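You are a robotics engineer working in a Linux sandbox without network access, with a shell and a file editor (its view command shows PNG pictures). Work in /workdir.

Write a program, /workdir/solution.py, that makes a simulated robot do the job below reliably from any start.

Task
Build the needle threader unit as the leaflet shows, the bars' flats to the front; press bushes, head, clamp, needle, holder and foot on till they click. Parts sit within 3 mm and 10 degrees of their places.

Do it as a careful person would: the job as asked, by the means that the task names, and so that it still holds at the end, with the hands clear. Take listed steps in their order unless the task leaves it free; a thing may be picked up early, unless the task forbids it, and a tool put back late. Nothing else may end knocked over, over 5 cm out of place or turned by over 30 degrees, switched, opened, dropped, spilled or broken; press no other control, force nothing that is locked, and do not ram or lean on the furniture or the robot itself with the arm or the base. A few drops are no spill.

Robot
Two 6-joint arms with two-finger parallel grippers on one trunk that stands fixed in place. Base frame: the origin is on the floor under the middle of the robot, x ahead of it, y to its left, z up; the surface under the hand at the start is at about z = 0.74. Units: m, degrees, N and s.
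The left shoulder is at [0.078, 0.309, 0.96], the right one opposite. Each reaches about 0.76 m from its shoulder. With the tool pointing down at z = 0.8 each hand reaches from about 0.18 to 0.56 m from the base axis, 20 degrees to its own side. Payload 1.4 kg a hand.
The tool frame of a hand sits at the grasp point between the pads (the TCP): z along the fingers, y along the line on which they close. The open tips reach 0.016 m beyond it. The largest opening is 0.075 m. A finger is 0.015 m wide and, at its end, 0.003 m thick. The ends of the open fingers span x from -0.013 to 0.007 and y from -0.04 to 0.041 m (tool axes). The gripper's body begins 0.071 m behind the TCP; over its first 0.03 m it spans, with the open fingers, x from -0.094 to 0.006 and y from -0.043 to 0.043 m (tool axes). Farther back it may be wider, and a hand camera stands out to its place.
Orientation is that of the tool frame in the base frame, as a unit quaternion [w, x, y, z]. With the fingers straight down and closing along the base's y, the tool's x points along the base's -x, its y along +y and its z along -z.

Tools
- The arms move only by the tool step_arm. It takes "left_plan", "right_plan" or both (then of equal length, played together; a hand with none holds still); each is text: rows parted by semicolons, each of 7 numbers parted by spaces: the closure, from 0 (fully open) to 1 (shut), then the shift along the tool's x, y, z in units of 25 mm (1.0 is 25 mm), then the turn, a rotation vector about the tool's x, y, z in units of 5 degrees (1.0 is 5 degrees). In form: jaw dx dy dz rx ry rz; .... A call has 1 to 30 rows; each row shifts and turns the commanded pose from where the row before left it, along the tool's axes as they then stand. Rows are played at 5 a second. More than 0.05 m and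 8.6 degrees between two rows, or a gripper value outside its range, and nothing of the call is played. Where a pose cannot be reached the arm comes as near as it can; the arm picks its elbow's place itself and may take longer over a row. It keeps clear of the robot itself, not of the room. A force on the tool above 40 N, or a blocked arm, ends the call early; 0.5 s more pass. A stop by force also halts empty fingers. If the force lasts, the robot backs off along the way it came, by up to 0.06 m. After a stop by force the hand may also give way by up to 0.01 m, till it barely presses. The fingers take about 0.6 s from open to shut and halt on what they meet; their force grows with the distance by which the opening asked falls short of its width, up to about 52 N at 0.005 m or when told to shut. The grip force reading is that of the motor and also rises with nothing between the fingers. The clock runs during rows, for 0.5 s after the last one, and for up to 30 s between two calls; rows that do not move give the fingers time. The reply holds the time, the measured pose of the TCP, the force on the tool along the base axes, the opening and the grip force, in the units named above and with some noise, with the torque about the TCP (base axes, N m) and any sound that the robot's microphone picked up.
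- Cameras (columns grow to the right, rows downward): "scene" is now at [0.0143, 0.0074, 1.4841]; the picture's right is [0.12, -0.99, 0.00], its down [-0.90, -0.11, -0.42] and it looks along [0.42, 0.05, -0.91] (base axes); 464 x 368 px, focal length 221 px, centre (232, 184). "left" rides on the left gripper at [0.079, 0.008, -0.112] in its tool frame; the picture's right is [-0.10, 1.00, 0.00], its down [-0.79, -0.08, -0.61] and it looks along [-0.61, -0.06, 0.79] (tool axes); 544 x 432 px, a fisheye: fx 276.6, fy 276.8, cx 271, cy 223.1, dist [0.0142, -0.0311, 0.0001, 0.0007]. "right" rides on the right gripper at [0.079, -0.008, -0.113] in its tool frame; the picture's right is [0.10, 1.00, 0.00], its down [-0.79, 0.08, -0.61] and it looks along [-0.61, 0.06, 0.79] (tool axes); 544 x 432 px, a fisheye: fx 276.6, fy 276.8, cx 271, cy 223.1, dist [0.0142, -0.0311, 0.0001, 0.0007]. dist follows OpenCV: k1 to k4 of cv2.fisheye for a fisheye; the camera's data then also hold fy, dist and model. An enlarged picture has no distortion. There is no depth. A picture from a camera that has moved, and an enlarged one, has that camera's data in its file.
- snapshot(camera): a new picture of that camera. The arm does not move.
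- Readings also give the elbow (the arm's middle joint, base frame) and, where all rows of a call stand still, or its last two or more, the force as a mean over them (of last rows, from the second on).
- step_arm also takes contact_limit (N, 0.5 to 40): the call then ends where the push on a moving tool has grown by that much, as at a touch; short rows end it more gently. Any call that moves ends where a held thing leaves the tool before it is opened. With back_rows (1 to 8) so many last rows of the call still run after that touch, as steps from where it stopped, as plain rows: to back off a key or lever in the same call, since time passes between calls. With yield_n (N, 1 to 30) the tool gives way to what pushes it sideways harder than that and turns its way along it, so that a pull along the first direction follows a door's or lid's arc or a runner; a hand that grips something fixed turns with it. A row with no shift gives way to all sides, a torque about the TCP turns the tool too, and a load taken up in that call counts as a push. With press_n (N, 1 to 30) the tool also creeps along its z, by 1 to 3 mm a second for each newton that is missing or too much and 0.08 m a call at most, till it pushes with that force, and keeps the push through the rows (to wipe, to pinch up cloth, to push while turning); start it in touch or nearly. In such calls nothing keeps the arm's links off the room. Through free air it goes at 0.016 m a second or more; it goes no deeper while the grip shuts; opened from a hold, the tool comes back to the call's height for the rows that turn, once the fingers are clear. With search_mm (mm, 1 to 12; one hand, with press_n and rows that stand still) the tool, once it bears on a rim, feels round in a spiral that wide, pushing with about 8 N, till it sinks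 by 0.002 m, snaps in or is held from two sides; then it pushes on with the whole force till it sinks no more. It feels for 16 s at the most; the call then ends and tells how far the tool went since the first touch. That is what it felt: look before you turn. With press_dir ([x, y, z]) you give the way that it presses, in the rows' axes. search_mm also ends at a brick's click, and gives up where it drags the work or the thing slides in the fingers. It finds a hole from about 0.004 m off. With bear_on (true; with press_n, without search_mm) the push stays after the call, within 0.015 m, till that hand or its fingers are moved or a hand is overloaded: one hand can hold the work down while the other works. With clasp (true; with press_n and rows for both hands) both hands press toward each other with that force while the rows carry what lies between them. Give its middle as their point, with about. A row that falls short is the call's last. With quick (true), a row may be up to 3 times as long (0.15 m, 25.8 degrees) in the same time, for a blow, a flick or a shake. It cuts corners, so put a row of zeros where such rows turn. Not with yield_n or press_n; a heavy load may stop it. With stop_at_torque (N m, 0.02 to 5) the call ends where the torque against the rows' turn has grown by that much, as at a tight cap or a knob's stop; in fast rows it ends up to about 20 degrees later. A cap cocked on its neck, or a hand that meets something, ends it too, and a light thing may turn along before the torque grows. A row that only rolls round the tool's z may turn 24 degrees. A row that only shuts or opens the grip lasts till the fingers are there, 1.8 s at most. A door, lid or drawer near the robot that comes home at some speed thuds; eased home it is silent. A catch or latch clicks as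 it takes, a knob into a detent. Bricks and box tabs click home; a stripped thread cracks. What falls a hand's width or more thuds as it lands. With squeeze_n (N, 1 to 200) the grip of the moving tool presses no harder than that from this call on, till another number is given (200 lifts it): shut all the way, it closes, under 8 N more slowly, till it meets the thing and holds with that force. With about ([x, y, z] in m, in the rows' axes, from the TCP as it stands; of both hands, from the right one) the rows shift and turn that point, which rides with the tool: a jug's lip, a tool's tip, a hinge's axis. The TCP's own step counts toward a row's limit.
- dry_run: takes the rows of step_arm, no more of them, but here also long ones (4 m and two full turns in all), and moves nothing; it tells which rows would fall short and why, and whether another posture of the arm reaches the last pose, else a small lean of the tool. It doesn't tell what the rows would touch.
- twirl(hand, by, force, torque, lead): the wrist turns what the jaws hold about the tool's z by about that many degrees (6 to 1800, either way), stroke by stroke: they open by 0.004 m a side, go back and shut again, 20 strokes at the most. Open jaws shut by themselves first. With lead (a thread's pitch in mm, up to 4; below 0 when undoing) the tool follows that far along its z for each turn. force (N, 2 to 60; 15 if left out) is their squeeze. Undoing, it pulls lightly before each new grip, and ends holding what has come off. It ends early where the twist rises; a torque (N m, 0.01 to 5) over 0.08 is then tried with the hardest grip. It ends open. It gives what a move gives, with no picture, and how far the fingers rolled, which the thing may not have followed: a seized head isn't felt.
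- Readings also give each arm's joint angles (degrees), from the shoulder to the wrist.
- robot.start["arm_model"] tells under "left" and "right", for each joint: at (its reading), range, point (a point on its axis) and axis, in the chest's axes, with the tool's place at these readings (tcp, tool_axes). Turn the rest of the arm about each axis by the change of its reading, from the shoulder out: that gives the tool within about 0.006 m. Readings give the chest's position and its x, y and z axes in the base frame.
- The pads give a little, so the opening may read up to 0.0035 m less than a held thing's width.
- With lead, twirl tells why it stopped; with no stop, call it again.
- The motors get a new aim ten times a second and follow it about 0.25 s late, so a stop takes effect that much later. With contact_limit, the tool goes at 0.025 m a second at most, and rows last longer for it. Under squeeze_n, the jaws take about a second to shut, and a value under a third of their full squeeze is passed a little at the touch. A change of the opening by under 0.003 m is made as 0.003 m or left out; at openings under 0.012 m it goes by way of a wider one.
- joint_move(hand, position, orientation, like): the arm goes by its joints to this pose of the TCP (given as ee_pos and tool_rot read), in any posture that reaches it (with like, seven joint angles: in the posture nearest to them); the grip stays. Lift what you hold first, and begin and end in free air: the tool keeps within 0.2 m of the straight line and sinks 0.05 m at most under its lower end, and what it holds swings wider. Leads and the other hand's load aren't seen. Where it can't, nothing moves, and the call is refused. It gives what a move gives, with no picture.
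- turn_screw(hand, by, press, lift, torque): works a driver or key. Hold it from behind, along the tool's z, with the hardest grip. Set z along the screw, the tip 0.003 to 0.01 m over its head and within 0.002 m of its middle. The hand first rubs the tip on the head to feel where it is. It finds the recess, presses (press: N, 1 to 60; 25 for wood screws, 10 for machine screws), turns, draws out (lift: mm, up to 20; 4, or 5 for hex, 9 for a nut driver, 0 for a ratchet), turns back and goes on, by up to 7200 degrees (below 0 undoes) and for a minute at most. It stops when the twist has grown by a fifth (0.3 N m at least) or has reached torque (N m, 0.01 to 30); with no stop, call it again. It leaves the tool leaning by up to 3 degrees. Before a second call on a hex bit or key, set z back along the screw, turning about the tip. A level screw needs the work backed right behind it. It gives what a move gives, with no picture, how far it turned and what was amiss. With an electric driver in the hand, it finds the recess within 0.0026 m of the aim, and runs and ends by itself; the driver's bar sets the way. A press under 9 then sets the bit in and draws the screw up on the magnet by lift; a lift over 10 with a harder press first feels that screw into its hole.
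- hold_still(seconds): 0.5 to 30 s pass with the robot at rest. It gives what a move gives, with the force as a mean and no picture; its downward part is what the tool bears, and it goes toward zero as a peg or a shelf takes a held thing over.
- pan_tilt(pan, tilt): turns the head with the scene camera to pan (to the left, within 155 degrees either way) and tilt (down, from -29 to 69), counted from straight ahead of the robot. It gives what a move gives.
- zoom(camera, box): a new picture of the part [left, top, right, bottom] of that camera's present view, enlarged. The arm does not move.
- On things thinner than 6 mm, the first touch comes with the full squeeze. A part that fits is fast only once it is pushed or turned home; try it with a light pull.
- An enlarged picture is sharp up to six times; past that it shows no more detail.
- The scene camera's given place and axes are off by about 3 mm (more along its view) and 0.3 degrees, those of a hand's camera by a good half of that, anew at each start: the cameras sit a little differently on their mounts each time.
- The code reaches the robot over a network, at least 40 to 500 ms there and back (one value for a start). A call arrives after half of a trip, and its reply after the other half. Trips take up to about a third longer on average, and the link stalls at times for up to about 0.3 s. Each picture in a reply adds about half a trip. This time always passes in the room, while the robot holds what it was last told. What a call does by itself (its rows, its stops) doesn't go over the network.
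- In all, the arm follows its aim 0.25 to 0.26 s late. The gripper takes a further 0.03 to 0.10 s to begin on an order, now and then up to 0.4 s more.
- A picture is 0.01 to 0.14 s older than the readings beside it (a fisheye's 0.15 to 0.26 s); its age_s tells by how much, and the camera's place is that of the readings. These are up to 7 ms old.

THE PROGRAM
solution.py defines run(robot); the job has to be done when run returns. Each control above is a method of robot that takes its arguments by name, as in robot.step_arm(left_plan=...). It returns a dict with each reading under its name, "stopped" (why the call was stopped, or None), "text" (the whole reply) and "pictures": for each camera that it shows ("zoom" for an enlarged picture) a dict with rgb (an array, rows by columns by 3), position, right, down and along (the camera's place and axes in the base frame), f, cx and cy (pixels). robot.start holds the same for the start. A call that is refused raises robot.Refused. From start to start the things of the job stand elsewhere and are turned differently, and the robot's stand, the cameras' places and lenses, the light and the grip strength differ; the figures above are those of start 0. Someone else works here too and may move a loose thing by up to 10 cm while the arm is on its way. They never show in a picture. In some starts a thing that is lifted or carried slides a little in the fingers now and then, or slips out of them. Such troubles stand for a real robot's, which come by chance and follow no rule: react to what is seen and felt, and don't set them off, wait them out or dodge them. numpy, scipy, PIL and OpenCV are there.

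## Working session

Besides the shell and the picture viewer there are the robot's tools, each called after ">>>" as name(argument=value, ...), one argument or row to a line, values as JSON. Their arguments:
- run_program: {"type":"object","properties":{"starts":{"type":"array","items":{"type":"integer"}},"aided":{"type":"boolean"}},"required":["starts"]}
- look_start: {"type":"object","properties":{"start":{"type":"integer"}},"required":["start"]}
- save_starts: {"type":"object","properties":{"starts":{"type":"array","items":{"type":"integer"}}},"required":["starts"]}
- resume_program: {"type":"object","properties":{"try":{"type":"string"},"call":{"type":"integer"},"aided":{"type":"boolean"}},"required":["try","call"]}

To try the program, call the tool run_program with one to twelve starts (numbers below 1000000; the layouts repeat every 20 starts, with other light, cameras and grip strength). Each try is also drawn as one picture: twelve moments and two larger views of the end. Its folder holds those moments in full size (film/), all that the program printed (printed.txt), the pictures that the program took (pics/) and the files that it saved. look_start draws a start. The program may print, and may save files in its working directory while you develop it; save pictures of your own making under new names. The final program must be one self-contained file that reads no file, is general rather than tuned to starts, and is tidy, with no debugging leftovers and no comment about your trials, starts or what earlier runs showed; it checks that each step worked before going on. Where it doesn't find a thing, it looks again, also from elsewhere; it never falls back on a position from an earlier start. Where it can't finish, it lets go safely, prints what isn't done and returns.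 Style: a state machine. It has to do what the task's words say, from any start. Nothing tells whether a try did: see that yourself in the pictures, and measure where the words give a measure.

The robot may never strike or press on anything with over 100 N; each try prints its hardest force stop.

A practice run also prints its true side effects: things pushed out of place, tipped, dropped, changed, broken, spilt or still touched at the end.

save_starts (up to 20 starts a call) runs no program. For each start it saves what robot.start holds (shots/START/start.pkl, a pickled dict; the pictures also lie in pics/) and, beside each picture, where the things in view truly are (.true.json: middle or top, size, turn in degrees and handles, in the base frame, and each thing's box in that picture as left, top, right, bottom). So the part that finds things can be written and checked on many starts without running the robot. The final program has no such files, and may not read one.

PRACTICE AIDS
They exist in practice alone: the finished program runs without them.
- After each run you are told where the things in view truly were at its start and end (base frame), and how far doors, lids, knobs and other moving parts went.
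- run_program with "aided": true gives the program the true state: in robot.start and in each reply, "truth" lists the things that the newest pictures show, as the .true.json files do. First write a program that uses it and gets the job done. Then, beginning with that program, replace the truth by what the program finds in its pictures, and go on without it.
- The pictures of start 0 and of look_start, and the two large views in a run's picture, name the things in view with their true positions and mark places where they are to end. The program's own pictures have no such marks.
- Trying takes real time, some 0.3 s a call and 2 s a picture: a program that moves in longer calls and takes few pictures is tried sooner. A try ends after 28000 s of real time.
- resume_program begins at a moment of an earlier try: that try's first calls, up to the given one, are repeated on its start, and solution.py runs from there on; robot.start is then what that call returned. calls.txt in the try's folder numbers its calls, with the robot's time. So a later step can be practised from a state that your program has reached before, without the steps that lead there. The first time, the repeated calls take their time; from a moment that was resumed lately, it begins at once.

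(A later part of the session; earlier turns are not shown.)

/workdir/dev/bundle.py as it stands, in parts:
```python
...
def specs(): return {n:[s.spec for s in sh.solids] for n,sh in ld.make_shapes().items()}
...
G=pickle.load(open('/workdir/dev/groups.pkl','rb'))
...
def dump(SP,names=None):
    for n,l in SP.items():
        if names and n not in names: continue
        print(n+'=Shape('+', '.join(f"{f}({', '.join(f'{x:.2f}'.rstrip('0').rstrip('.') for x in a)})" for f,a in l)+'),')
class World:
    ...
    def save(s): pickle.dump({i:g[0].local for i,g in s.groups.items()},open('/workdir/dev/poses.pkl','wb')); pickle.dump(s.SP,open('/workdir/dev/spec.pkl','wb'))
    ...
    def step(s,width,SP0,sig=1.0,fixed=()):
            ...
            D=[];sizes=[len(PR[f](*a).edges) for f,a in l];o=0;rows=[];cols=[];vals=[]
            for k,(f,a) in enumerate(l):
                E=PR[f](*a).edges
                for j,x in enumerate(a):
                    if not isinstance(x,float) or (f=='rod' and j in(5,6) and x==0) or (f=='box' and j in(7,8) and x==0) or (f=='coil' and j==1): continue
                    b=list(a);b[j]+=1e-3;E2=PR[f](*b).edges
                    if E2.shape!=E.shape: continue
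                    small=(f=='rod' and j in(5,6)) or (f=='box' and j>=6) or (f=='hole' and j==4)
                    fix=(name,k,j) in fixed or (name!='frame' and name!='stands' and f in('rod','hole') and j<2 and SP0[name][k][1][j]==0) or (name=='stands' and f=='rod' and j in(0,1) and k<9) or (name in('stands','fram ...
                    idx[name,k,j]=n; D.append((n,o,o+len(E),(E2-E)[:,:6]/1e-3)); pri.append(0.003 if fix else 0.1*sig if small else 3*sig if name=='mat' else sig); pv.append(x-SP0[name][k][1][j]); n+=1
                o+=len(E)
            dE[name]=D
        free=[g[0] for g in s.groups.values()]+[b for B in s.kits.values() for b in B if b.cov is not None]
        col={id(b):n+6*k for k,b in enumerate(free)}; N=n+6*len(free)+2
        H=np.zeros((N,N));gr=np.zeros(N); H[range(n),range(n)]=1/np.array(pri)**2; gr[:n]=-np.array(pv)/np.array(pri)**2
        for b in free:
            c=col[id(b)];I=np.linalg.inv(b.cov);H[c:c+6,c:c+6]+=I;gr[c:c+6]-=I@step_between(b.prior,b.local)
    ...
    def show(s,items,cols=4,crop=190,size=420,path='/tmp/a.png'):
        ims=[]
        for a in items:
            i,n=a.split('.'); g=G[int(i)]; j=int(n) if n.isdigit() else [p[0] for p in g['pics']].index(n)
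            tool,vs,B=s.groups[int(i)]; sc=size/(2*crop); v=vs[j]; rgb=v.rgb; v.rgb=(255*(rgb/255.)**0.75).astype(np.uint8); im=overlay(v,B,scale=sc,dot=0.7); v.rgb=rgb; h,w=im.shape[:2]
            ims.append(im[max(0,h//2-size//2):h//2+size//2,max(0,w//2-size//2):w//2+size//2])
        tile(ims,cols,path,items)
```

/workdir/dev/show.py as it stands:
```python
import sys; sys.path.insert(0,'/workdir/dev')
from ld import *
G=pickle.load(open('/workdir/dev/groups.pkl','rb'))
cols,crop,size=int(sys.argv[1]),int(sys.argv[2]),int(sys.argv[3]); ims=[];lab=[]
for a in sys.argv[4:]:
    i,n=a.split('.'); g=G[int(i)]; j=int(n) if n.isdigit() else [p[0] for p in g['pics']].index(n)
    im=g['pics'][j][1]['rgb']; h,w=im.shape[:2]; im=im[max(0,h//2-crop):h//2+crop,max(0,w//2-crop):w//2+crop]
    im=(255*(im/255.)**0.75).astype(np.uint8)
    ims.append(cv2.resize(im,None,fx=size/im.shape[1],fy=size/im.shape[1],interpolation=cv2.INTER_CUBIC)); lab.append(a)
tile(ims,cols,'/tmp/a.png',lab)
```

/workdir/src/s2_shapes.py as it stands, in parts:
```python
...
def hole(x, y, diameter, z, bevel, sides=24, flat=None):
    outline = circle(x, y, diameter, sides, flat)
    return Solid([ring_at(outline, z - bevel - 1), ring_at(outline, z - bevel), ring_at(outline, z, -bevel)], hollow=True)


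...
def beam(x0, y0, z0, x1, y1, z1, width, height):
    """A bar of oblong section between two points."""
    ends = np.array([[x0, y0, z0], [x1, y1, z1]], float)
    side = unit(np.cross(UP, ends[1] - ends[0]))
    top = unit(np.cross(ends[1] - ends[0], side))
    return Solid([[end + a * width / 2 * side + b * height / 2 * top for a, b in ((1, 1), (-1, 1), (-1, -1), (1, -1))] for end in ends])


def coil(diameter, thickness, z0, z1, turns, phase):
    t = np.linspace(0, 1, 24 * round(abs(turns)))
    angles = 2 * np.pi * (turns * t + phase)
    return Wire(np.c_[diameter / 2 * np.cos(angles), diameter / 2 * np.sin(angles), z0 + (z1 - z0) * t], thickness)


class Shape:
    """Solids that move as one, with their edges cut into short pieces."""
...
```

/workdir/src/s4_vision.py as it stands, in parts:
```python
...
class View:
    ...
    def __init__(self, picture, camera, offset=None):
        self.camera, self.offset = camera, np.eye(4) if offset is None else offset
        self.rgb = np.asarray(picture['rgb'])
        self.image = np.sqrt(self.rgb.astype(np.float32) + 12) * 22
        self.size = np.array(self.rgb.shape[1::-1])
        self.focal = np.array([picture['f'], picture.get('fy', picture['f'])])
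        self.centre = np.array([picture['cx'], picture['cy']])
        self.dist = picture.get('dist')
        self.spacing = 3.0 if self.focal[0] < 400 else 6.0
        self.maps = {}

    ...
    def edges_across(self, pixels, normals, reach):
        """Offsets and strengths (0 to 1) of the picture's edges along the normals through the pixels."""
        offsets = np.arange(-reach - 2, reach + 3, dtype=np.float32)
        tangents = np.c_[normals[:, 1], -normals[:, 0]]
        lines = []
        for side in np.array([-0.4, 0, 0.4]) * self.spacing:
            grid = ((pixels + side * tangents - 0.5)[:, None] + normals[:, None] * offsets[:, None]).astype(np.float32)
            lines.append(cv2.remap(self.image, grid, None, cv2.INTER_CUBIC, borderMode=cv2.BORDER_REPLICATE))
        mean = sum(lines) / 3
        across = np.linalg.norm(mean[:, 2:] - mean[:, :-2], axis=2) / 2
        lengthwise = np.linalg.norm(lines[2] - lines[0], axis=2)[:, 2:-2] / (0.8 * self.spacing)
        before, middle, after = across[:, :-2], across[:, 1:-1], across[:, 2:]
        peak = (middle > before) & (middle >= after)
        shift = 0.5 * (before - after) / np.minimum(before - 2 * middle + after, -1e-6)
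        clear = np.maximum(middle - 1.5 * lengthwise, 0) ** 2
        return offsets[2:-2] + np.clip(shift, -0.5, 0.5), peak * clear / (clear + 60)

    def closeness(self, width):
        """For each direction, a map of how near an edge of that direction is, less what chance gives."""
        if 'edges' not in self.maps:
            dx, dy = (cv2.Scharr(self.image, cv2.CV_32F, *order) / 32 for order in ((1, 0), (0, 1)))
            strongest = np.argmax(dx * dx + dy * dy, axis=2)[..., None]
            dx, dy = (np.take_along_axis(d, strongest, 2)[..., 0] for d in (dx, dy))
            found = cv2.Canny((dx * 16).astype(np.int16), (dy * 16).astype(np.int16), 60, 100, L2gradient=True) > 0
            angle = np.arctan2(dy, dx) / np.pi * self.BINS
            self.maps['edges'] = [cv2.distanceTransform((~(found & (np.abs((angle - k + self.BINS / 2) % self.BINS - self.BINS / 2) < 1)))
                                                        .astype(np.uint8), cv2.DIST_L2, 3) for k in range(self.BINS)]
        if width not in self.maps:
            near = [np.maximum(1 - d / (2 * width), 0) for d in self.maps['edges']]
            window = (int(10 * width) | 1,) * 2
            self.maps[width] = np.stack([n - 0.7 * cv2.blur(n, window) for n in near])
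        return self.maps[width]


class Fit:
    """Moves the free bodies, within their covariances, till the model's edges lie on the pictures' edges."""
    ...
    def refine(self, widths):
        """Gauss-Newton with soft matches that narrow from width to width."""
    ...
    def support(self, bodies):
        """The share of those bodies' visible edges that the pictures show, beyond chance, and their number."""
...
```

View /tmp/a.png

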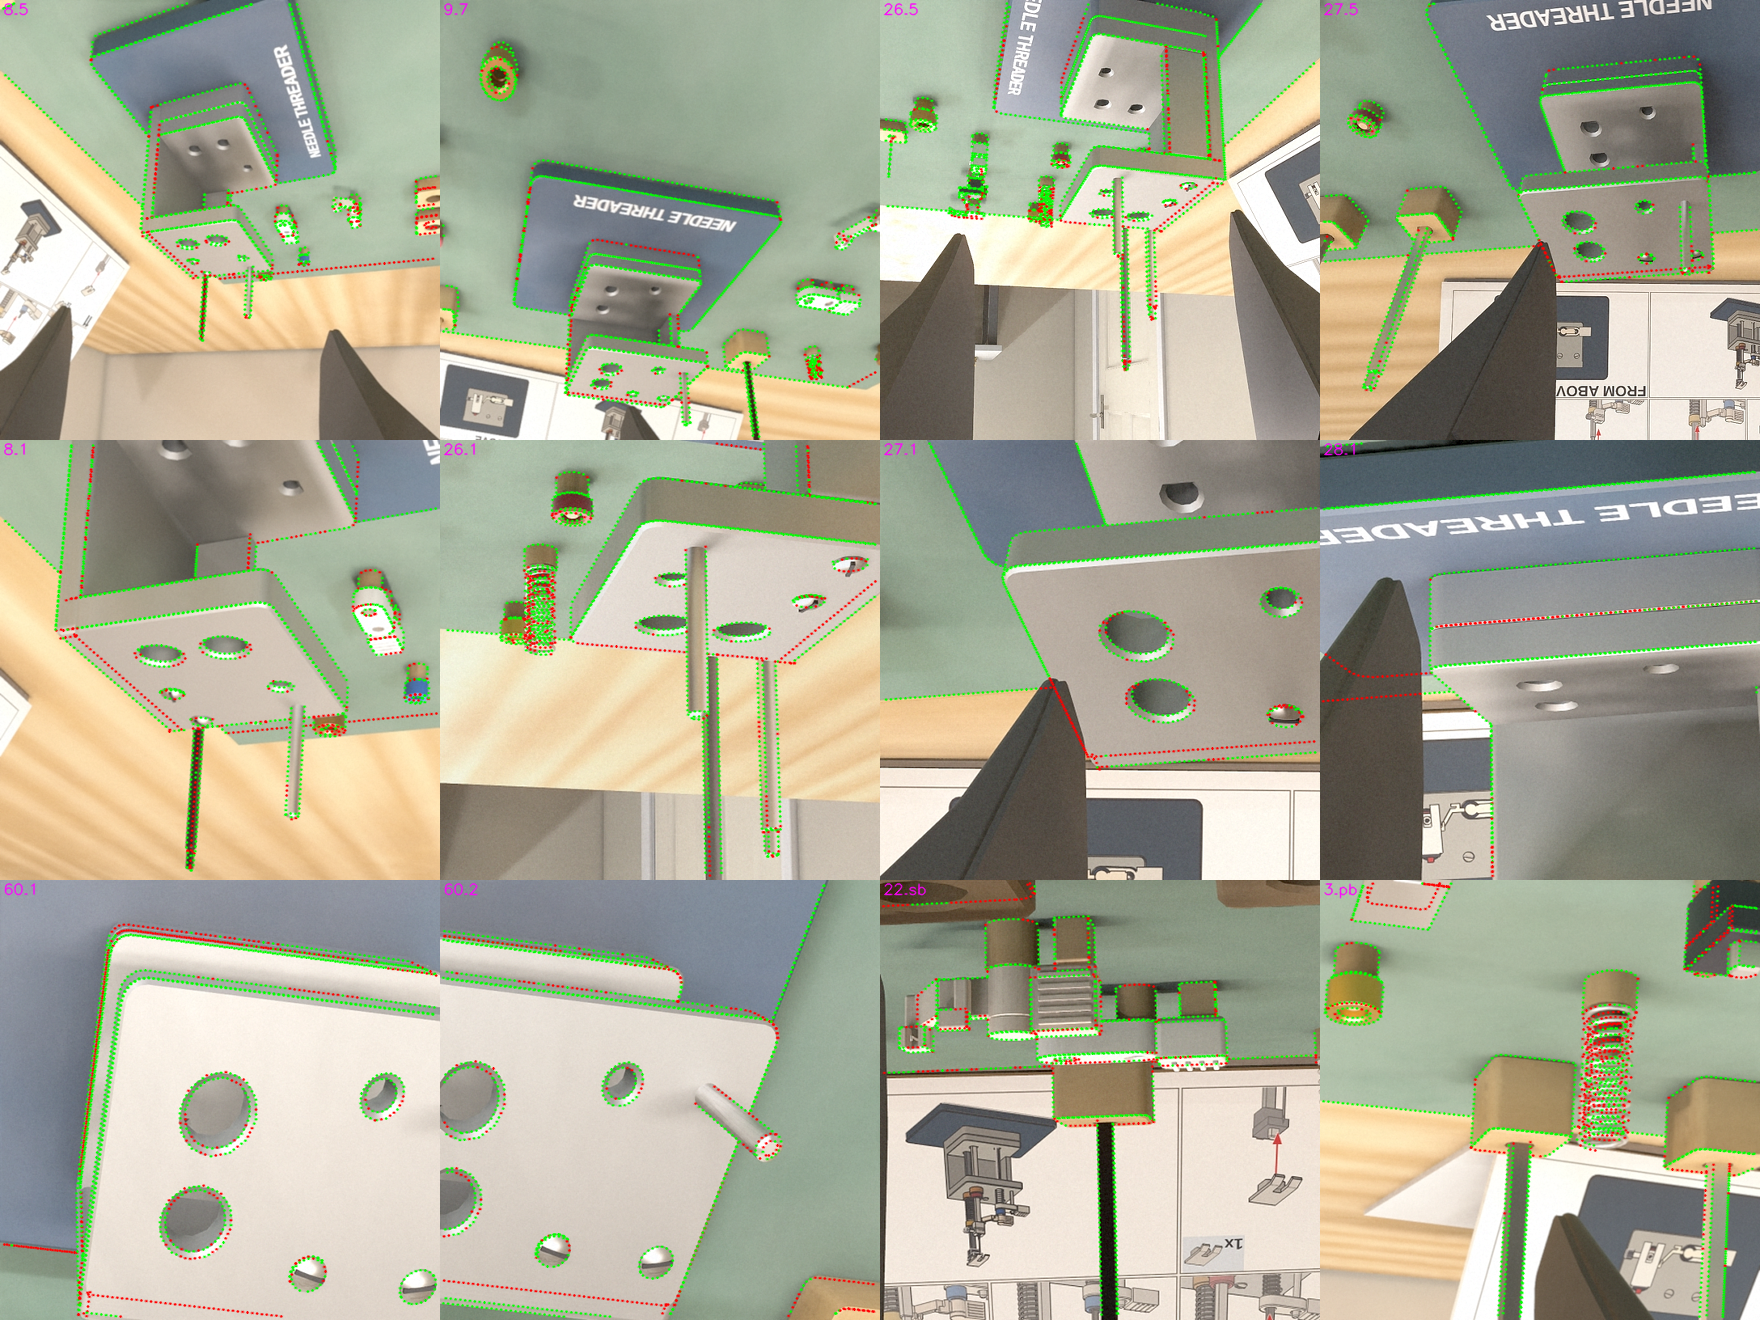

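```bash
cd /workdir; export OMP_NUM_THREADS=1; python3 - <<'EOF'
s=open('src/s4_vision.py').read()
s=s.replace("self.image = np.sqrt(self.rgb.astype(np.float32) + 12) * 22","self.image = self.rgb.astype(np.float32)")
s=s.replace("clear = np.maximum(middle - 1.5 * lengthwise, 0) ** 2","clear = np.maximum(middle - 1.5 * lengthwise, 0) ** 2 * 121 / (mean[:, 2:-2].mean(2).clip(0) + 12)")
s=s.replace("cv2.Scharr(self.image, cv2.CV_32F","cv2.Scharr(22 * np.sqrt(self.image + 12), cv2.CV_32F")
open('src/s4_vision.py','w').write(s)
EOF
cat > src/s3_model.py <<'EOF'


# ---------------------------------------------------------------- the kit (mm; x to the rear, y to the left, z up)

def make_shapes():
    return dict(
        mat=Shape(box(-174, 120, -306, 290, -3, 0)),
        frame=Shape(box(-55, 55, -75, 75, 0, 14, 6, 0, 1.2),
                    box(-21, 34, -32, 42, 14, 26, 4, 0, 0.6), box(-21, 34, -32, 42, 26, 35, 4, 0, 0.6),
                    box(31, 41, -32, 42, 14, 96, 1, 0, 0.6), box(12, 31, 36, 42, 35, 86, 0.6),
                    box(-21, 40, -32, 42, 86, 96, 4, 0, 0.8), rod(-8, 32, 4, 96, 130, 0, 0.8),
                    hole(-2, -12, 11.75, 96, 1, 12), hole(17, -12, 11.75, 96, 1, 12), hole(-8, 16, 5.5, 96, 1, 12),
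                    hole(-2, -12, 7.6, 35, 0.8, 12, 2.7), hole(17, -12, 7.6, 35, 0.8, 12, 2.7), hole(-8, 16, 5.5, 35, 0.8, 12, 1.9),
                    rod(24, 12, 7, 96, 96.3), rod(24, 34, 7, 96, 96.3)),
        stands=Shape(rod(0, -135, 11, 0, 8), rod(0, -200, 13, 0, 8), rod(0, -265, 11, 0, 8), rod(70, 200, 10, 0, 8), rod(0, 225, 9, 0, 8),
                     rod(-60, -135, 11, 0, 8), rod(-60, -200, 13, 0, 8), rod(-60, -265, 13, 0, 8), rod(-60, 135, 9.2, 0, 8),
                     rod(0, 135, 9.2, 0, 8), rod(0, 151, 9, 0, 8), box(-4, 4, 161, 169, 0, 8), box(-64, -56, 143, 149, 0, 9),
                     box(57, 83, 122, 148, 0, 24, 3, 0, 1), box(57, 83, -148, -122, 0, 24, 3, 0, 1), box(57, 83, -213, -187, 0, 24, 3, 0, 1),
                     box(-129, -111, -144, -126, 0, 8, 3, 0, 0.8),
                     box(-133, -107, 122, 148, 0, 9.5, 3, 0, 0.8), hole(-120, 135, 12, 9.5, 0.7, 12),
                     box(-133, -107, 172, 198, 0, 9.5, 3, 0, 0.8), hole(-120, 185, 12, 9.5, 0.7, 12)),
        bush=Shape(rod(0, 0, 11, 0, 9, 0.6), rod(0, 0, 16, 9, 17, 0.4, 0.4), hole(0, 0, 7.4, 17, 1.25)),
        shaft=Shape(rod(0, 0, 4.8, 0, 110, 0.5, 0.3, 12, 1.7), rod(0, 0, 3.5, 110, 118, 0, 0.5, 12, 1.2)),
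        needle_bar=Shape(rod(0, 0, 7, 0, 122, 0.6, 0.4, 12, 2.5), rod(0, 0, 5, 122, 130, 0, 0.6, 12, 1.7)),
        presser_bar=Shape(rod(0, 0, 7, 0, 156, 0.6, 0.4, 12, 2.5), rod(0, 0, 5, 156, 164, 0, 0.6, 12, 1.7)),
        oil_ring=Shape(rod(0, 0, 14, 0, 7, 0.6, 0.6), hole(0, 0, 7.5, 7, 0.8)),
        presser_collar=Shape(rod(0, 0, 14, 0, 8, 0.4, 0.4), hole(0, 0, 7.4, 8, 0.8)),
        stop_collar=Shape(rod(0, 0, 11, 0, 8, 0.4, 0.4), hole(0, 0, 5.2, 8, 0.8)),
        presser_spring=Shape(coil(11.5, 1.2, 0.6, 33.4, 11, 0)),
        return_spring=Shape(coil(8.8, 0.9, 0.5, 21.5, 9, 0)),
        lever=Shape(box(-6.3, 6.3, -6.5, 21.5, 0, 8, 6, 0.4, 0.5), box(-6, 6, 20.5, 36, 0, 9.5, 1.3, 1, 1), hole(0, 0, 5.4, 8, 0.6, 12), hole(0, 16, 4.6, 8, 0.6, 12)),
        head=Shape(rod(0, 0, 9, 0, 12, 0.3, 0.3), box(-3, 3, 4, 15, 1, 12, 0.8, 0.8, 0.8), box(-1.3, 1.3, -13, -4, 1.5, 8),
                   beam(0, -12, 4.7, 12, -18.5, 4.7, 2.3, 6.5), box(7.5, 13.4, -22.4, -17.6, 8, 11.7), box(-4.4, -2.6, -12.3, -7, 5, 10.7)),
        clamp=Shape(box(-5, 5, -6.5, 6.5, 0, 9, 1.3, 0.3, 0.3), box(-5, 5, -6.5, 6.5, 9, 18, 1.3, 0, 0.3), hole(0, 0, 2.35, 18, 1.6, 8),
                    pin(0, 13, 3.3, -13.4, -6.5), pin(0, 13, 7, -18.8, -13.4)),
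        needle=Shape(rod(0, 0, 2, 0, 13, 0.2, 0.3), rod(0, 0, 1.2, 13, 38, 0, 0.4)),
        holder=Shape(box(-6, 6, -6, 6, 0, 9, 1, 0.4, 0), box(-13, 6, -6, 6, 9, 14, 0.8, 0.5, 0.5), rod(-7, 0, 5.5, 14, 19.5, 0, 0.6, 12, 2),
                     box(6, 9.4, -2, 2, 4, 13, 0.5, 0.4, 0.4)),
        foot=Shape(box(-5.5, 5.5, -6, 6, 0, 7, 1), box(-6.6, 11, -8, 8, 7, 8.8), box(-16, -6.6, 2.5, 8, 7, 8.8), box(-16, -6.6, -8, -2.5, 7, 8.8),
                   beam(-15.6, 5.2, 8, -21, 5.2, 4.9, 5.4, 1.8), beam(-15.6, -5.2, 8, -21, -5.2, 4.9, 5.4, 1.8)),
    )


HOMES = dict(shaft=(70, 135, 0), needle_bar=(70, -135, 0), presser_bar=(70, -200, 0), oil_ring=(0, -135, 8), presser_collar=(0, -265, 8),
             stop_collar=(0, 225, 8), lever=(0, 135, 8), holder=(-60, -200, 8), foot=(-60, -265, 8), clamp=(-60, -135, 8), head=(-60, 135, 8),
             needle=(-120, -135, 0), presser_spring=(0, -200, 8), return_spring=(70, 200, 8))
EOF
cat > /tmp/t5.py <<'EOF'
import sys; sys.path.insert(0,'/workdir/dev')
from bundle import *
W=World(specs()); SP0=specs()
for i,(tool,vs,B) in W.groups.items():
    F=Fit(vs,B,B,[tool]); F.priors=[tool.prior]; F.refine([3,2,1.5])
# springs
for name,views,D,th,H in (('presser_spring',[(3,4),(32,4),(1,4),(31,4),(5,6),(59,6)],(11,11.5,12),1.2,34),('return_spring',[(25,2),(21,3),(54,2),(50,3),(23,3),(52,3)],(8.4,8.8,9.2),0.9,22)):
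    res=[]
    for turns in np.r_[np.arange(7,13,0.5),-np.arange(7,13,0.5)]:
        for ph in np.arange(0,1,0.125):
            sh=Shape(coil(D[1],th,th/2,H-th/2,turns,ph)); sc=0
            for i,j in views[:4]:
                tool,vs,B=W.groups[i]; b=[x for x in B if x.name==name][0]; b.shape=sh
                sc+=Fit([vs[j]],[b],[],[]).support([b])[0]
            res.append((round(sc/4,3),turns,ph))
    print(name,[tuple(map(float,r)) for r in sorted(res)[::-1][:6]])
for w in (2,2,1.5,1.5,1.2,1.2,1,1): W.step(w,SP0,0.4)
W.save(); dump(W.SP)
W.show('30.clamp 2.clamp 6.holder 29.holder 34.foot 3.foot 35.needle 2.needle 20.head 22.head 20.lever 24.lever 23.st 33.pt 7.pt 25.bush0'.split(),4,150,440)
EOF
time python3 /tmp/t5.py
```

```text
presser_spring [(0.181, 9.5, 0.5), (0.076, 9.5, 0.125), (0.074, -9.0, 0.625), (0.072, 10.0, 0.25), (0.055, 9.0, 0.5), (0.051, 9.0, 0.875)]
return_spring [(0.291, 7.5, 0.5), (0.188, 7.5, 0.625), (0.186, 7.0, 0.75), (0.164, 8.0, 0.25), (0.143, 8.0, 0.125), (0.142, 7.0, 0.625)]
width 2 support 0.547 off [-0.05 -0.14]
width 2 support 0.589 off [-0.07 -0.2 ]
width 1.5 support 0.588 off [-0.07 -0.23]
width 1.5 support 0.597 off [-0.08 -0.23]
width 1.2 support 0.601 off [-0.07 -0.23]
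width 1.2 support 0.606 off [-0.07 -0.22]
width 1 support 0.609 off [-0.07 -0.22]
width 1 support 0.61 off [-0.07 -0.22]
mat=Shape(box(-173.57, 120.26, -305.97, 289.94, -4.24, -0)),
frame=Shape(box(-54.89, 55.05, -74.92, 74.96, 0.01, 13.78, 6.02, 0, 0.99), box(-21.04, 34.26, -31.96, 42.06, 14.17, 26.03, 4.01, 0, 0.6), box(-21.03, 34.28, -32.02, 42.06, 26.01, 34.79, 4.04, 0, 0.36), box(31.28, 38.92, -31.77, 41.67, 13.87, 95.28, 0.84, 0, 0.61), box(12.32, 30.7, 36.02, 42.05, 35.22, 86.4, 0.3), box(-20.92, 38.58, -31.94, 42.11, 86.47, 95.73, 4.01, 0, 0.81), rod(-7.87, 32.12, 3.98, 95.75, 129.73, 0, 0.81), hole(-1.94, -11.91, 11.8, 95.79, 1.02, 12), hole(17.07, -11.91, 11.77, 95.79, 1.02, 12), hole(-7.93, 16.08, 5.48, 95.78, 1.02, 12), hole(-2.03, -11.96, 7.77, 34.82, 1.09, 12, 2.66), hole(16.93, -11.97, 7.74, 34.83, 1.08, 12, 2.69), hole(-8.04, 16.06, 5.51, 34.85, 1.02, 12, 1.96), rod(24.09, 12.09, 6.82, 95.79, 96.51), rod(24.11, 34.1, 6.83, 95.81, 96.5)),
stands=Shape(rod(-0, -135, 11.1, -0, 8), rod(-0, -200, 13.05, -0, 8.16), rod(0, -265, 10.98, 0, 7.96), rod(70, 200, 10.46, -0, 7.9), rod(0, 225, 8.92, -0, 8), rod(-60, -135, 11.05, -0, 8.27), rod(-60, -200, 13.05, -0, 8.09), rod(-60, -265, 13.02, 0, 8.22), rod(-60, 135, 9.24, -0, 8.25), rod(0.05, 135.06, 9.19, -0, 7.98), rod(-0.06, 151.01, 9.04, -0, 8.09), box(-3.91, 4.04, 161, 168.95, 0, 8), box(-63.97, -56.05, 142.99, 149.01, 0, 8.74), box(57.03, 83.04, 121.96, 148, 0, 23.9, 3.01, 0, 0.87), box(57.01, 82.99, -148.05, -121.98, 0, 23.9, 3.02, 0, 0.87), box(56.98, 82.92, -213.06, -187, 0, 24.02, 3.01, 0, 0.88), box(-128.96, -110.91, -143.92, -125.93, -0, 7.88, 3.01, 0, 0.8), box(-133.22, -106.91, 121.94, 147.92, -0, 9.46, 3.01, 0, 0.84), hole(-120.02, 135.04, 12.02, 9.53, 0.69, 12), box(-133.04, -106.94, 171.92, 198.14, -0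, 9.39, 3.04, 0, 0.81), hole(-119.81, 184.75, 12.02, 9.37, 0.7, 12)),
bush=Shape(rod(0, 0, 11.1, -0.18, 9, 0.6), rod(-0, -0, 16.03, 8.9, 16.86, 0.36, 0.4), hole(-0, -0, 7.35, 16.9, 1.24)),
shaft=Shape(rod(-0, 0, 4.7, 0, 108.77, 0.5, 0.31, 12, 0.98), rod(0, 0, 3.42, 108.86, 117.48, 0, 0.51, 12, 0.7)),
needle_bar=Shape(rod(-0, -0, 6.95, 0, 121.79, 0.6, 0.43, 12, 2.27), rod(-0, 0, 5.15, 121.84, 130.31, 0, 0.6, 12, 1.69)),
presser_bar=Shape(rod(-0, -0, 6.91, -0, 155.79, 0.6, 0.43, 12, 2.18), rod(0, 0, 5.14, 155.84, 164.44, 0, 0.6, 12, 1.63)),
oil_ring=Shape(rod(0, 0, 13.97, -0, 6.89, 0.6, 0.72), hole(0, 0, 7.53, 6.95, 0.75)),
presser_collar=Shape(rod(-0, 0, 14, 0.1, 8.08, 0.37, 0.4), hole(0, -0, 7.41, 8.14, 0.77)),
stop_collar=Shape(rod(0, -0, 10.97, -0.16, 7.88, 0.37, 0.38), hole(-0, -0, 5.23, 7.95, 0.75)),
presser_spring=Shape(coil(11.26, 1.2, 0.71, 33.23, 11, 0.01)),
return_spring=Shape(coil(8.85, 0.9, 0.6, 21.39, 9, 0.01)),
lever=Shape(box(-6.4, 6.25, -6.53, 21.58, 0.22, 7.52, 5.99, 0.36, 0.14), box(-5.99, 5.98, 20.56, 35.93, -0.08, 9.8, 1.33, 1.09, 1), hole(0, 0, 5.56, 7.97, 0.61, 12), hole(0, 16.03, 4.96, 7.97, 0.62, 12)),
head=Shape(rod(-0, 0, 8.77, -0.11, 11.83, 0.3, 0.2), box(-3.48, 2.87, 3.58, 14.97, 0.88, 11.99, 0.82, 0.72, 0.59), box(-1.25, 1.42, -13.17, -4, 1.43, 8.24), beam(-0.63, -12, 4.5, 12.79, -19.84, 4.62, 2.6, 6.28), box(7.52, 13.39, -22.37, -17.67, 7.95, 11.8), box(-4.35, -2.63, -12.3, -7.12, 5.35, 10.79)),
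clamp=Shape(box(-5.03, 4.92, -6.53, 6.43, -0.04, 9.15, 1.31, 0.27, 0.3), box(-4.94, 4.93, -6.53, 6.42, 8.91, 17.87, 1.3, 0, 0.21), hole(0, 0, 2.41, 18.01, 1.59, 8), pin(-0.02, 12.87, 3.97, -13.38, -6.52), pin(-0.02, 12.94, 7.08, -18.43, -13.38)),
needle=Shape(rod(0, -0, 2.02, 0, 12.71, 0.2, 0.3), rod(-0, 0, 1.02, 13.01, 37.72, 0, 0.4)),
holder=Shape(box(-5.94, 5.94, -5.95, 5.96, -0.11, 8.91, 0.96, 0.32, 0), box(-12.87, 5.86, -5.95, 5.9, 8.95, 13.97, 0.67, 0.41, 0.5), rod(-7.57, 0, 6.04, 14.07, 19.52, 0, 0.62, 12, 2.02), box(5.68, 9.46, -1.95, 1.96, 4.13, 12.92, 0.46, 0.4, 0.35)),
foot=Shape(box(-5.47, 5.52, -5.71, 5.99, 0.27, 7, 0.97), box(-6.76, 10.68, -7.81, 7.76, 6.96, 8.75), box(-15.93, -6.66, 2.45, 7.84, 6.99, 8.65), box(-15.88, -6.55, -7.89, -2.45, 7.08, 8.66), beam(-15.39, 5.14, 7.92, -21.06, 5.11, 4.76, 5.12, 2.06), beam(-15.55, -5.17, 8.08, -21.16, -5.29, 4.84, 5.11, 2.02)),
real	0m52.018s
user	0m51.183s
sys	0m0.784s
```

View /tmp/a.png

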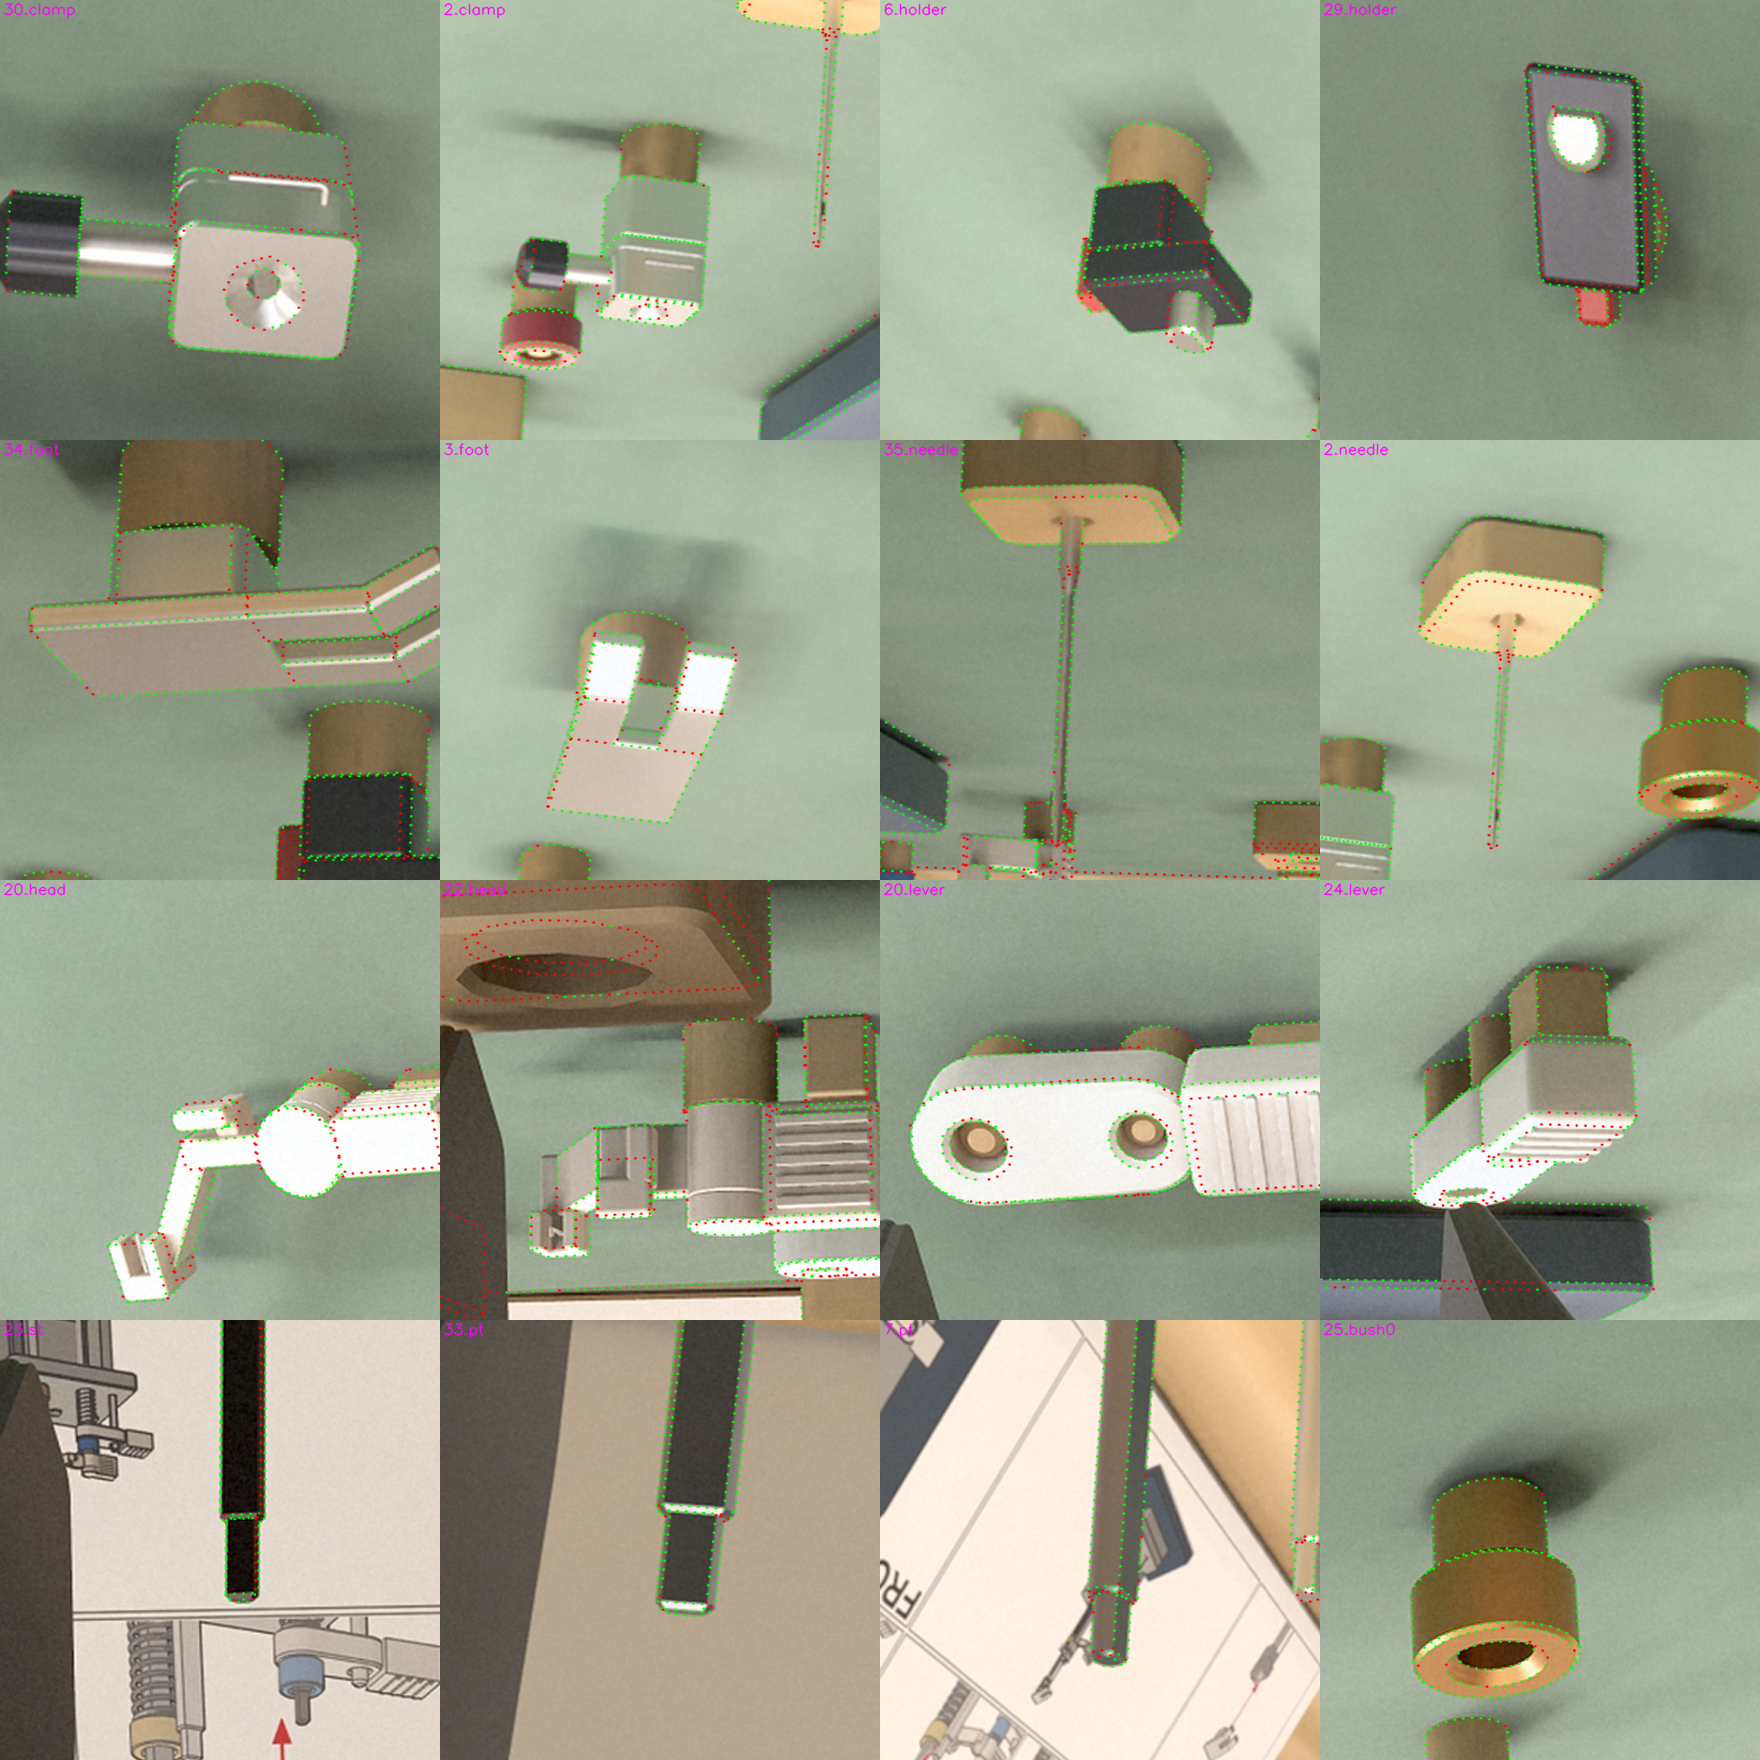

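```bash
cd /workdir; export OMP_NUM_THREADS=1; cat > src/s3_model.py <<'EOF'


# ---------------------------------------------------------------- the kit (mm; x to the rear, y to the left, z up)

def make_shapes():
    return dict(
        mat=Shape(box(-174, 120, -306, 290, -3, 0.2)),
        frame=Shape(box(-55, 55, -75, 75, 0.2, 14, 6, 0, 1),
                    box(-21, 34, -32, 42, 14.2, 26, 4, 0, 0.5), box(-21, 34, -32, 42, 26, 35, 4, 0, 0.5),
                    box(31, 41, -32, 42, 14.2, 96, 1, 0, 0.8), box(12, 31, 36, 42, 35, 86.5, 0.5),
                    box(-21, 41, -32, 42, 86.5, 96, 4, 0, 0.8), rod(-8, 32, 4, 96, 130, 0, 0.8),
                    hole(-2, -12, 11.8, 96, 1, 12), hole(17, -12, 11.8, 96, 1, 12), hole(-8, 16, 5.5, 96, 1, 12),
                    hole(-2, -12, 7.75, 35, 1.1, 12, 2.7), hole(17, -12, 7.75, 35, 1.1, 12, 2.7), hole(-8, 16, 5.5, 35, 1, 12, 1.95),
                    rod(24, 12, 6.8, 96, 96.7), rod(24, 34, 6.8, 96, 96.7)),
        stands=Shape(rod(0, -135, 11, 0.2, 8.2), rod(0, -200, 13, 0.2, 8.2), rod(0, -265, 11, 0.2, 8.2), rod(70, 200, 10.5, 0.2, 8.2), rod(0, 225, 9, 0.2, 8.2),
                     rod(-60, -135, 11, 0.2, 8.2), rod(-60, -200, 13, 0.2, 8.2), rod(-60, -265, 13, 0.2, 8.2), rod(-60, 135, 9.2, 0.2, 8.2),
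                     rod(0, 135, 9.2, 0.2, 8.2), rod(0, 151, 9, 0.2, 8.2), box(-4, 4, 161, 169, 0.2, 8.2), box(-64, -56, 143, 149, 0.2, 9),
                     box(57, 83, 122, 148, 0.2, 24.2, 3, 0, 0.9), box(57, 83, -148, -122, 0.2, 24.2, 3, 0, 0.9), box(57, 83, -213, -187, 0.2, 24.2, 3, 0, 0.9),
                     box(-129, -111, -144, -126, 0.2, 8.2, 3, 0, 0.8),
                     box(-133, -107, 122, 148, 0.2, 12.2, 3, 0, 0.8), hole(-120, 135, 12, 12.2, 0.9, 12),
                     box(-133, -107, 172, 198, 0.2, 12.2, 3, 0, 0.8), hole(-120, 185, 12, 12.2, 0.9, 12)),
        bush=Shape(rod(0, 0, 11.1, 0, 9, 0.6), rod(0, 0, 16, 9, 17, 0.4, 0.4), hole(0, 0, 7.35, 17, 1.25)),
        shaft=Shape(rod(0, 0, 4.8, 0, 109, 0.5, 0.3, 12, 1.6), rod(0, 0, 3.5, 109, 117.6, 0, 0.5, 12, 1.1)),
        needle_bar=Shape(rod(0, 0, 7, 0, 122, 0.6, 0.4, 12, 2.4), rod(0, 0, 5.2, 122, 130.5, 0, 0.6, 12, 1.7)),
        presser_bar=Shape(rod(0, 0, 7, 0, 156, 0.6, 0.4, 12, 2.4), rod(0, 0, 5.2, 156, 164.5, 0, 0.6, 12, 1.7)),
        oil_ring=Shape(rod(0, 0, 14, 0, 7, 0.6, 0.7), hole(0, 0, 7.5, 7, 0.8)),
        presser_collar=Shape(rod(0, 0, 14, 0, 8, 0.4, 0.4), hole(0, 0, 7.4, 8, 0.8)),
        stop_collar=Shape(rod(0, 0, 11, 0, 8, 0.4, 0.4), hole(0, 0, 5.2, 8, 0.8)),
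        presser_spring=Shape(coil(11.3, 1.2, 0.6, 33.4, 9.5, 0.5)),
        return_spring=Shape(coil(8.85, 0.9, 0.5, 21.5, 7.5, 0.5)),
        lever=Shape(box(-6.3, 6.3, -6.5, 21.5, 0, 8, 6, 0.4, 0.5), box(-6, 6, 20.5, 36, 0, 9.8, 1.3, 1, 1), hole(0, 0, 5.55, 8, 0.6, 12), hole(0, 16, 5, 8, 0.6, 12)),
        head=Shape(rod(0, 0, 8.8, 0, 11.9, 0.3, 0.3), box(-3.4, 2.9, 3.6, 15, 0.9, 12, 0.8, 0.7, 0.7), box(-1.3, 1.4, -13.2, -4, 1.4, 8.2),
                   beam(-0.6, -12, 4.6, 12.8, -19.8, 4.6, 2.6, 6.4), box(7.5, 13.4, -22.4, -17.7, 8, 11.8), box(-4.4, -2.6, -12.3, -7.1, 5, 10.8)),
        clamp=Shape(box(-5, 5, -6.5, 6.5, 0, 9, 1.3, 0.3, 0.3), box(-5, 5, -6.5, 6.5, 9, 17.9, 1.3, 0, 0.3), hole(0, 0, 2.4, 17.9, 1.6, 8),
                    pin(0, 12.9, 4, -13.4, -6.5), pin(0, 12.9, 7.1, -18.5, -13.4)),
        needle=Shape(rod(0, 0, 2, 0, 12.7, 0.2, 0.3), rod(0, 0, 1, 12.7, 37.7, 0, 0.4)),
        holder=Shape(box(-6, 6, -6, 6, 0, 9, 1, 0.4, 0), box(-12.9, 5.9, -6, 6, 9, 14, 0.7, 0.4, 0.5), rod(-7.5, 0, 6, 14, 19.5, 0, 0.6, 12, 2),
                     box(5.8, 9.5, -2, 2, 4, 13, 0.5, 0.4, 0.4)),
        foot=Shape(box(-5.5, 5.5, -5.9, 5.9, 0, 7, 1), box(-6.7, 10.7, -7.8, 7.8, 7, 8.7), box(-15.9, -6.6, 2.5, 7.8, 7, 8.7), box(-15.9, -6.6, -7.8, -2.5, 7, 8.7),
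                   beam(-15.5, 5.15, 8, -21.1, 5.15, 4.8, 5.2, 2), beam(-15.5, -5.15, 8, -21.1, -5.15, 4.8, 5.2, 2)),
    )


HOMES = dict(shaft=(70, 135, 0.2), needle_bar=(70, -135, 0.2), presser_bar=(70, -200, 0.2), oil_ring=(0, -135, 8.2), presser_collar=(0, -265, 8.2),
             stop_collar=(0, 225, 8.2), lever=(0, 135, 8.2), holder=(-60, -200, 8.2), foot=(-60, -265, 8.2), clamp=(-60, -135, 8.2), head=(-60, 135, 8.2),
             needle=(-120, -135, 0.2), presser_spring=(0, -200, 8.2), return_spring=(70, 200, 8.2))
EOF
sed -i "s/SP0\[name\]\[k\]\[1\]\[j\]==0 and ((f=='rod' and j==3)/SP0[name][k][1][j]==0.2 and ((f=='rod' and j==3)/" dev/bundle.py
cat > /tmp/t5.py <<'EOF'
import sys; sys.path.insert(0,'/workdir/dev')
from bundle import *
W=World(specs()); SP0=specs()
for i,(tool,vs,B) in W.groups.items():
    F=Fit(vs,B,B,[tool]); F.priors=[tool.prior]; F.refine([3,2,1.5,1])
for w in (1.5,1.2,1,1): W.step(w,SP0,0.3)
W.save(); dump(W.SP,['mat','frame','presser_spring','return_spring','shaft','needle_bar']); print(W.SP['stands'][-4:])
W.show('3.spring 5.spring 1.spring 25.rs 21.rs 23.rs 22.head 61.4 60.2 26.1'.split()+['29.0','49.0','56.0','62.0','20.0'],5,200,360)
EOF
time python3 /tmp/t5.py;  python3 dev/show.py 4 272 440 10.0 10.1 11.1 12.1 12.2 13.1 13.2 14.2 15.0 17.1 18.2 19.2; cp /tmp/a.png /tmp/b.png; python3 - <<'EOF'
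import sys; sys.path.insert(0,'/workdir/dev')
from bundle import *
W=World(specs())
W.show('3.spring 5.spring 1.spring 25.rs 21.rs 23.rs 22.head 61.4 60.2 26.1'.split()+['29.0','49.0','56.0','62.0','20.0'],5,272,360)
for i in list(range(10,20))+list(range(39,49)): print(G[i]['side'],G[i]['state'][G[i]['side']+'_finger_gap'],end=' ')
EOF
```

```text
width 1.5 support 0.599 off [-0.05 -0.18]
width 1.2 support 0.616 off [-0.06 -0.25]
width 1 support 0.618 off [-0.07 -0.27]
width 1 support 0.62 off [-0.07 -0.28]
mat=Shape(box(-173.86, 120.24, -305.93, 289.97, -3.41, 0.2)),
frame=Shape(box(-54.88, 55.03, -74.91, 74.94, 0.21, 13.98, 6.01, 0, 0.98), box(-21, 34.21, -31.97, 42.04, 14.38, 26.07, 4.01, 0, 0.47), box(-20.99, 34.2, -32.01, 42.05, 26.22, 35, 4.02, 0, 0.38), box(31.2, 39.9, -31.74, 41.73, 14.06, 95.95, 1.01, 0, 0.73), box(12.21, 30.83, 36.08, 42.02, 35.33, 86.62, 0.45), box(-20.91, 40.56, -31.95, 42.08, 86.67, 95.93, 4.01, 0, 0.81), rod(-7.86, 32.1, 3.98, 95.95, 129.91, 0, 0.81), hole(-1.94, -11.93, 11.79, 95.98, 1.01, 12), hole(17.05, -11.93, 11.76, 95.98, 1.02, 12), hole(-7.93, 16.06, 5.48, 95.97, 1.01, 12), hole(-2.01, -11.96, 7.65, 35.04, 1.2, 12, 2.61), hole(16.95, -11.98, 7.63, 35.06, 1.19, 12, 2.64), hole(-8.02, 16.03, 5.42, 35.03, 1.11, 12, 1.85), rod(24.07, 12.07, 6.84, 96, 96.73), rod(24.08, 34.07, 6.79, 96, 96.71)),
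shaft=Shape(rod(-0, 0, 4.68, 0, 108.71, 0.5, 0.31, 12, 1.13), rod(0, 0, 3.38, 108.76, 117.4, 0, 0.5, 12, 0.79)),
needle_bar=Shape(rod(-0, -0, 6.95, 0, 121.8, 0.6, 0.42, 12, 2.27), rod(-0, 0, 5.16, 121.88, 130.35, 0, 0.59, 12, 1.7)),
presser_spring=Shape(coil(11.27, 1.2, 0.67, 33.35, 9.5, 0.5)),
return_spring=Shape(coil(8.92, 0.9, 0.45, 21.47, 7.48, 0.51)),
[('box', [np.float64(-132.98974556162145), np.float64(-106.92118684757068), np.float64(121.99342724096624), np.float64(148.00846734190426), np.float64(0.19997478144404257), np.float64(12.125576359274048), np.float64(3.0101376901099774), 0.0, np.float64(0.8046134014749465)]), ('hole', [np.float64(-119.94110308359708), np.float64(135.02064250899008), np.float64(12.507626447599856), np.float64(12.139337403316032), np.float64(0.850281070113192), 12]), ('box', [np.float64(-132.96969415724755), np.float64(-106.92780830350559), np.float64(171.96278521460906), np.float64(198.01345503725875), np.float64(0.19960025631443626), np.float64(12.157832481987342), np.float64(3.018250666387533), 0.0, np.float64(0.8135762515516566)]), ('hole', [np.float64(-119.96244774555092), np.float64(184.9908169794062), np.float64(12.49221742070647), np.float64(12.167993394532717), np.float64(0.8547625568153043), 12])]
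right 0.0751 right 0.0499 right 0.0261 right 0.011 right 0.0 left 0.0751 left 0.0499 left 0.0261 left 0.011 left 0.0 right 0.075 right 0.05 right 0.026 right 0.011 right 0.0 left 0.075 left 0.05 left 0.026 left 0.011 left 0.0 
real	0m29.638s
user	0m28.902s
sys	0m0.721s
```

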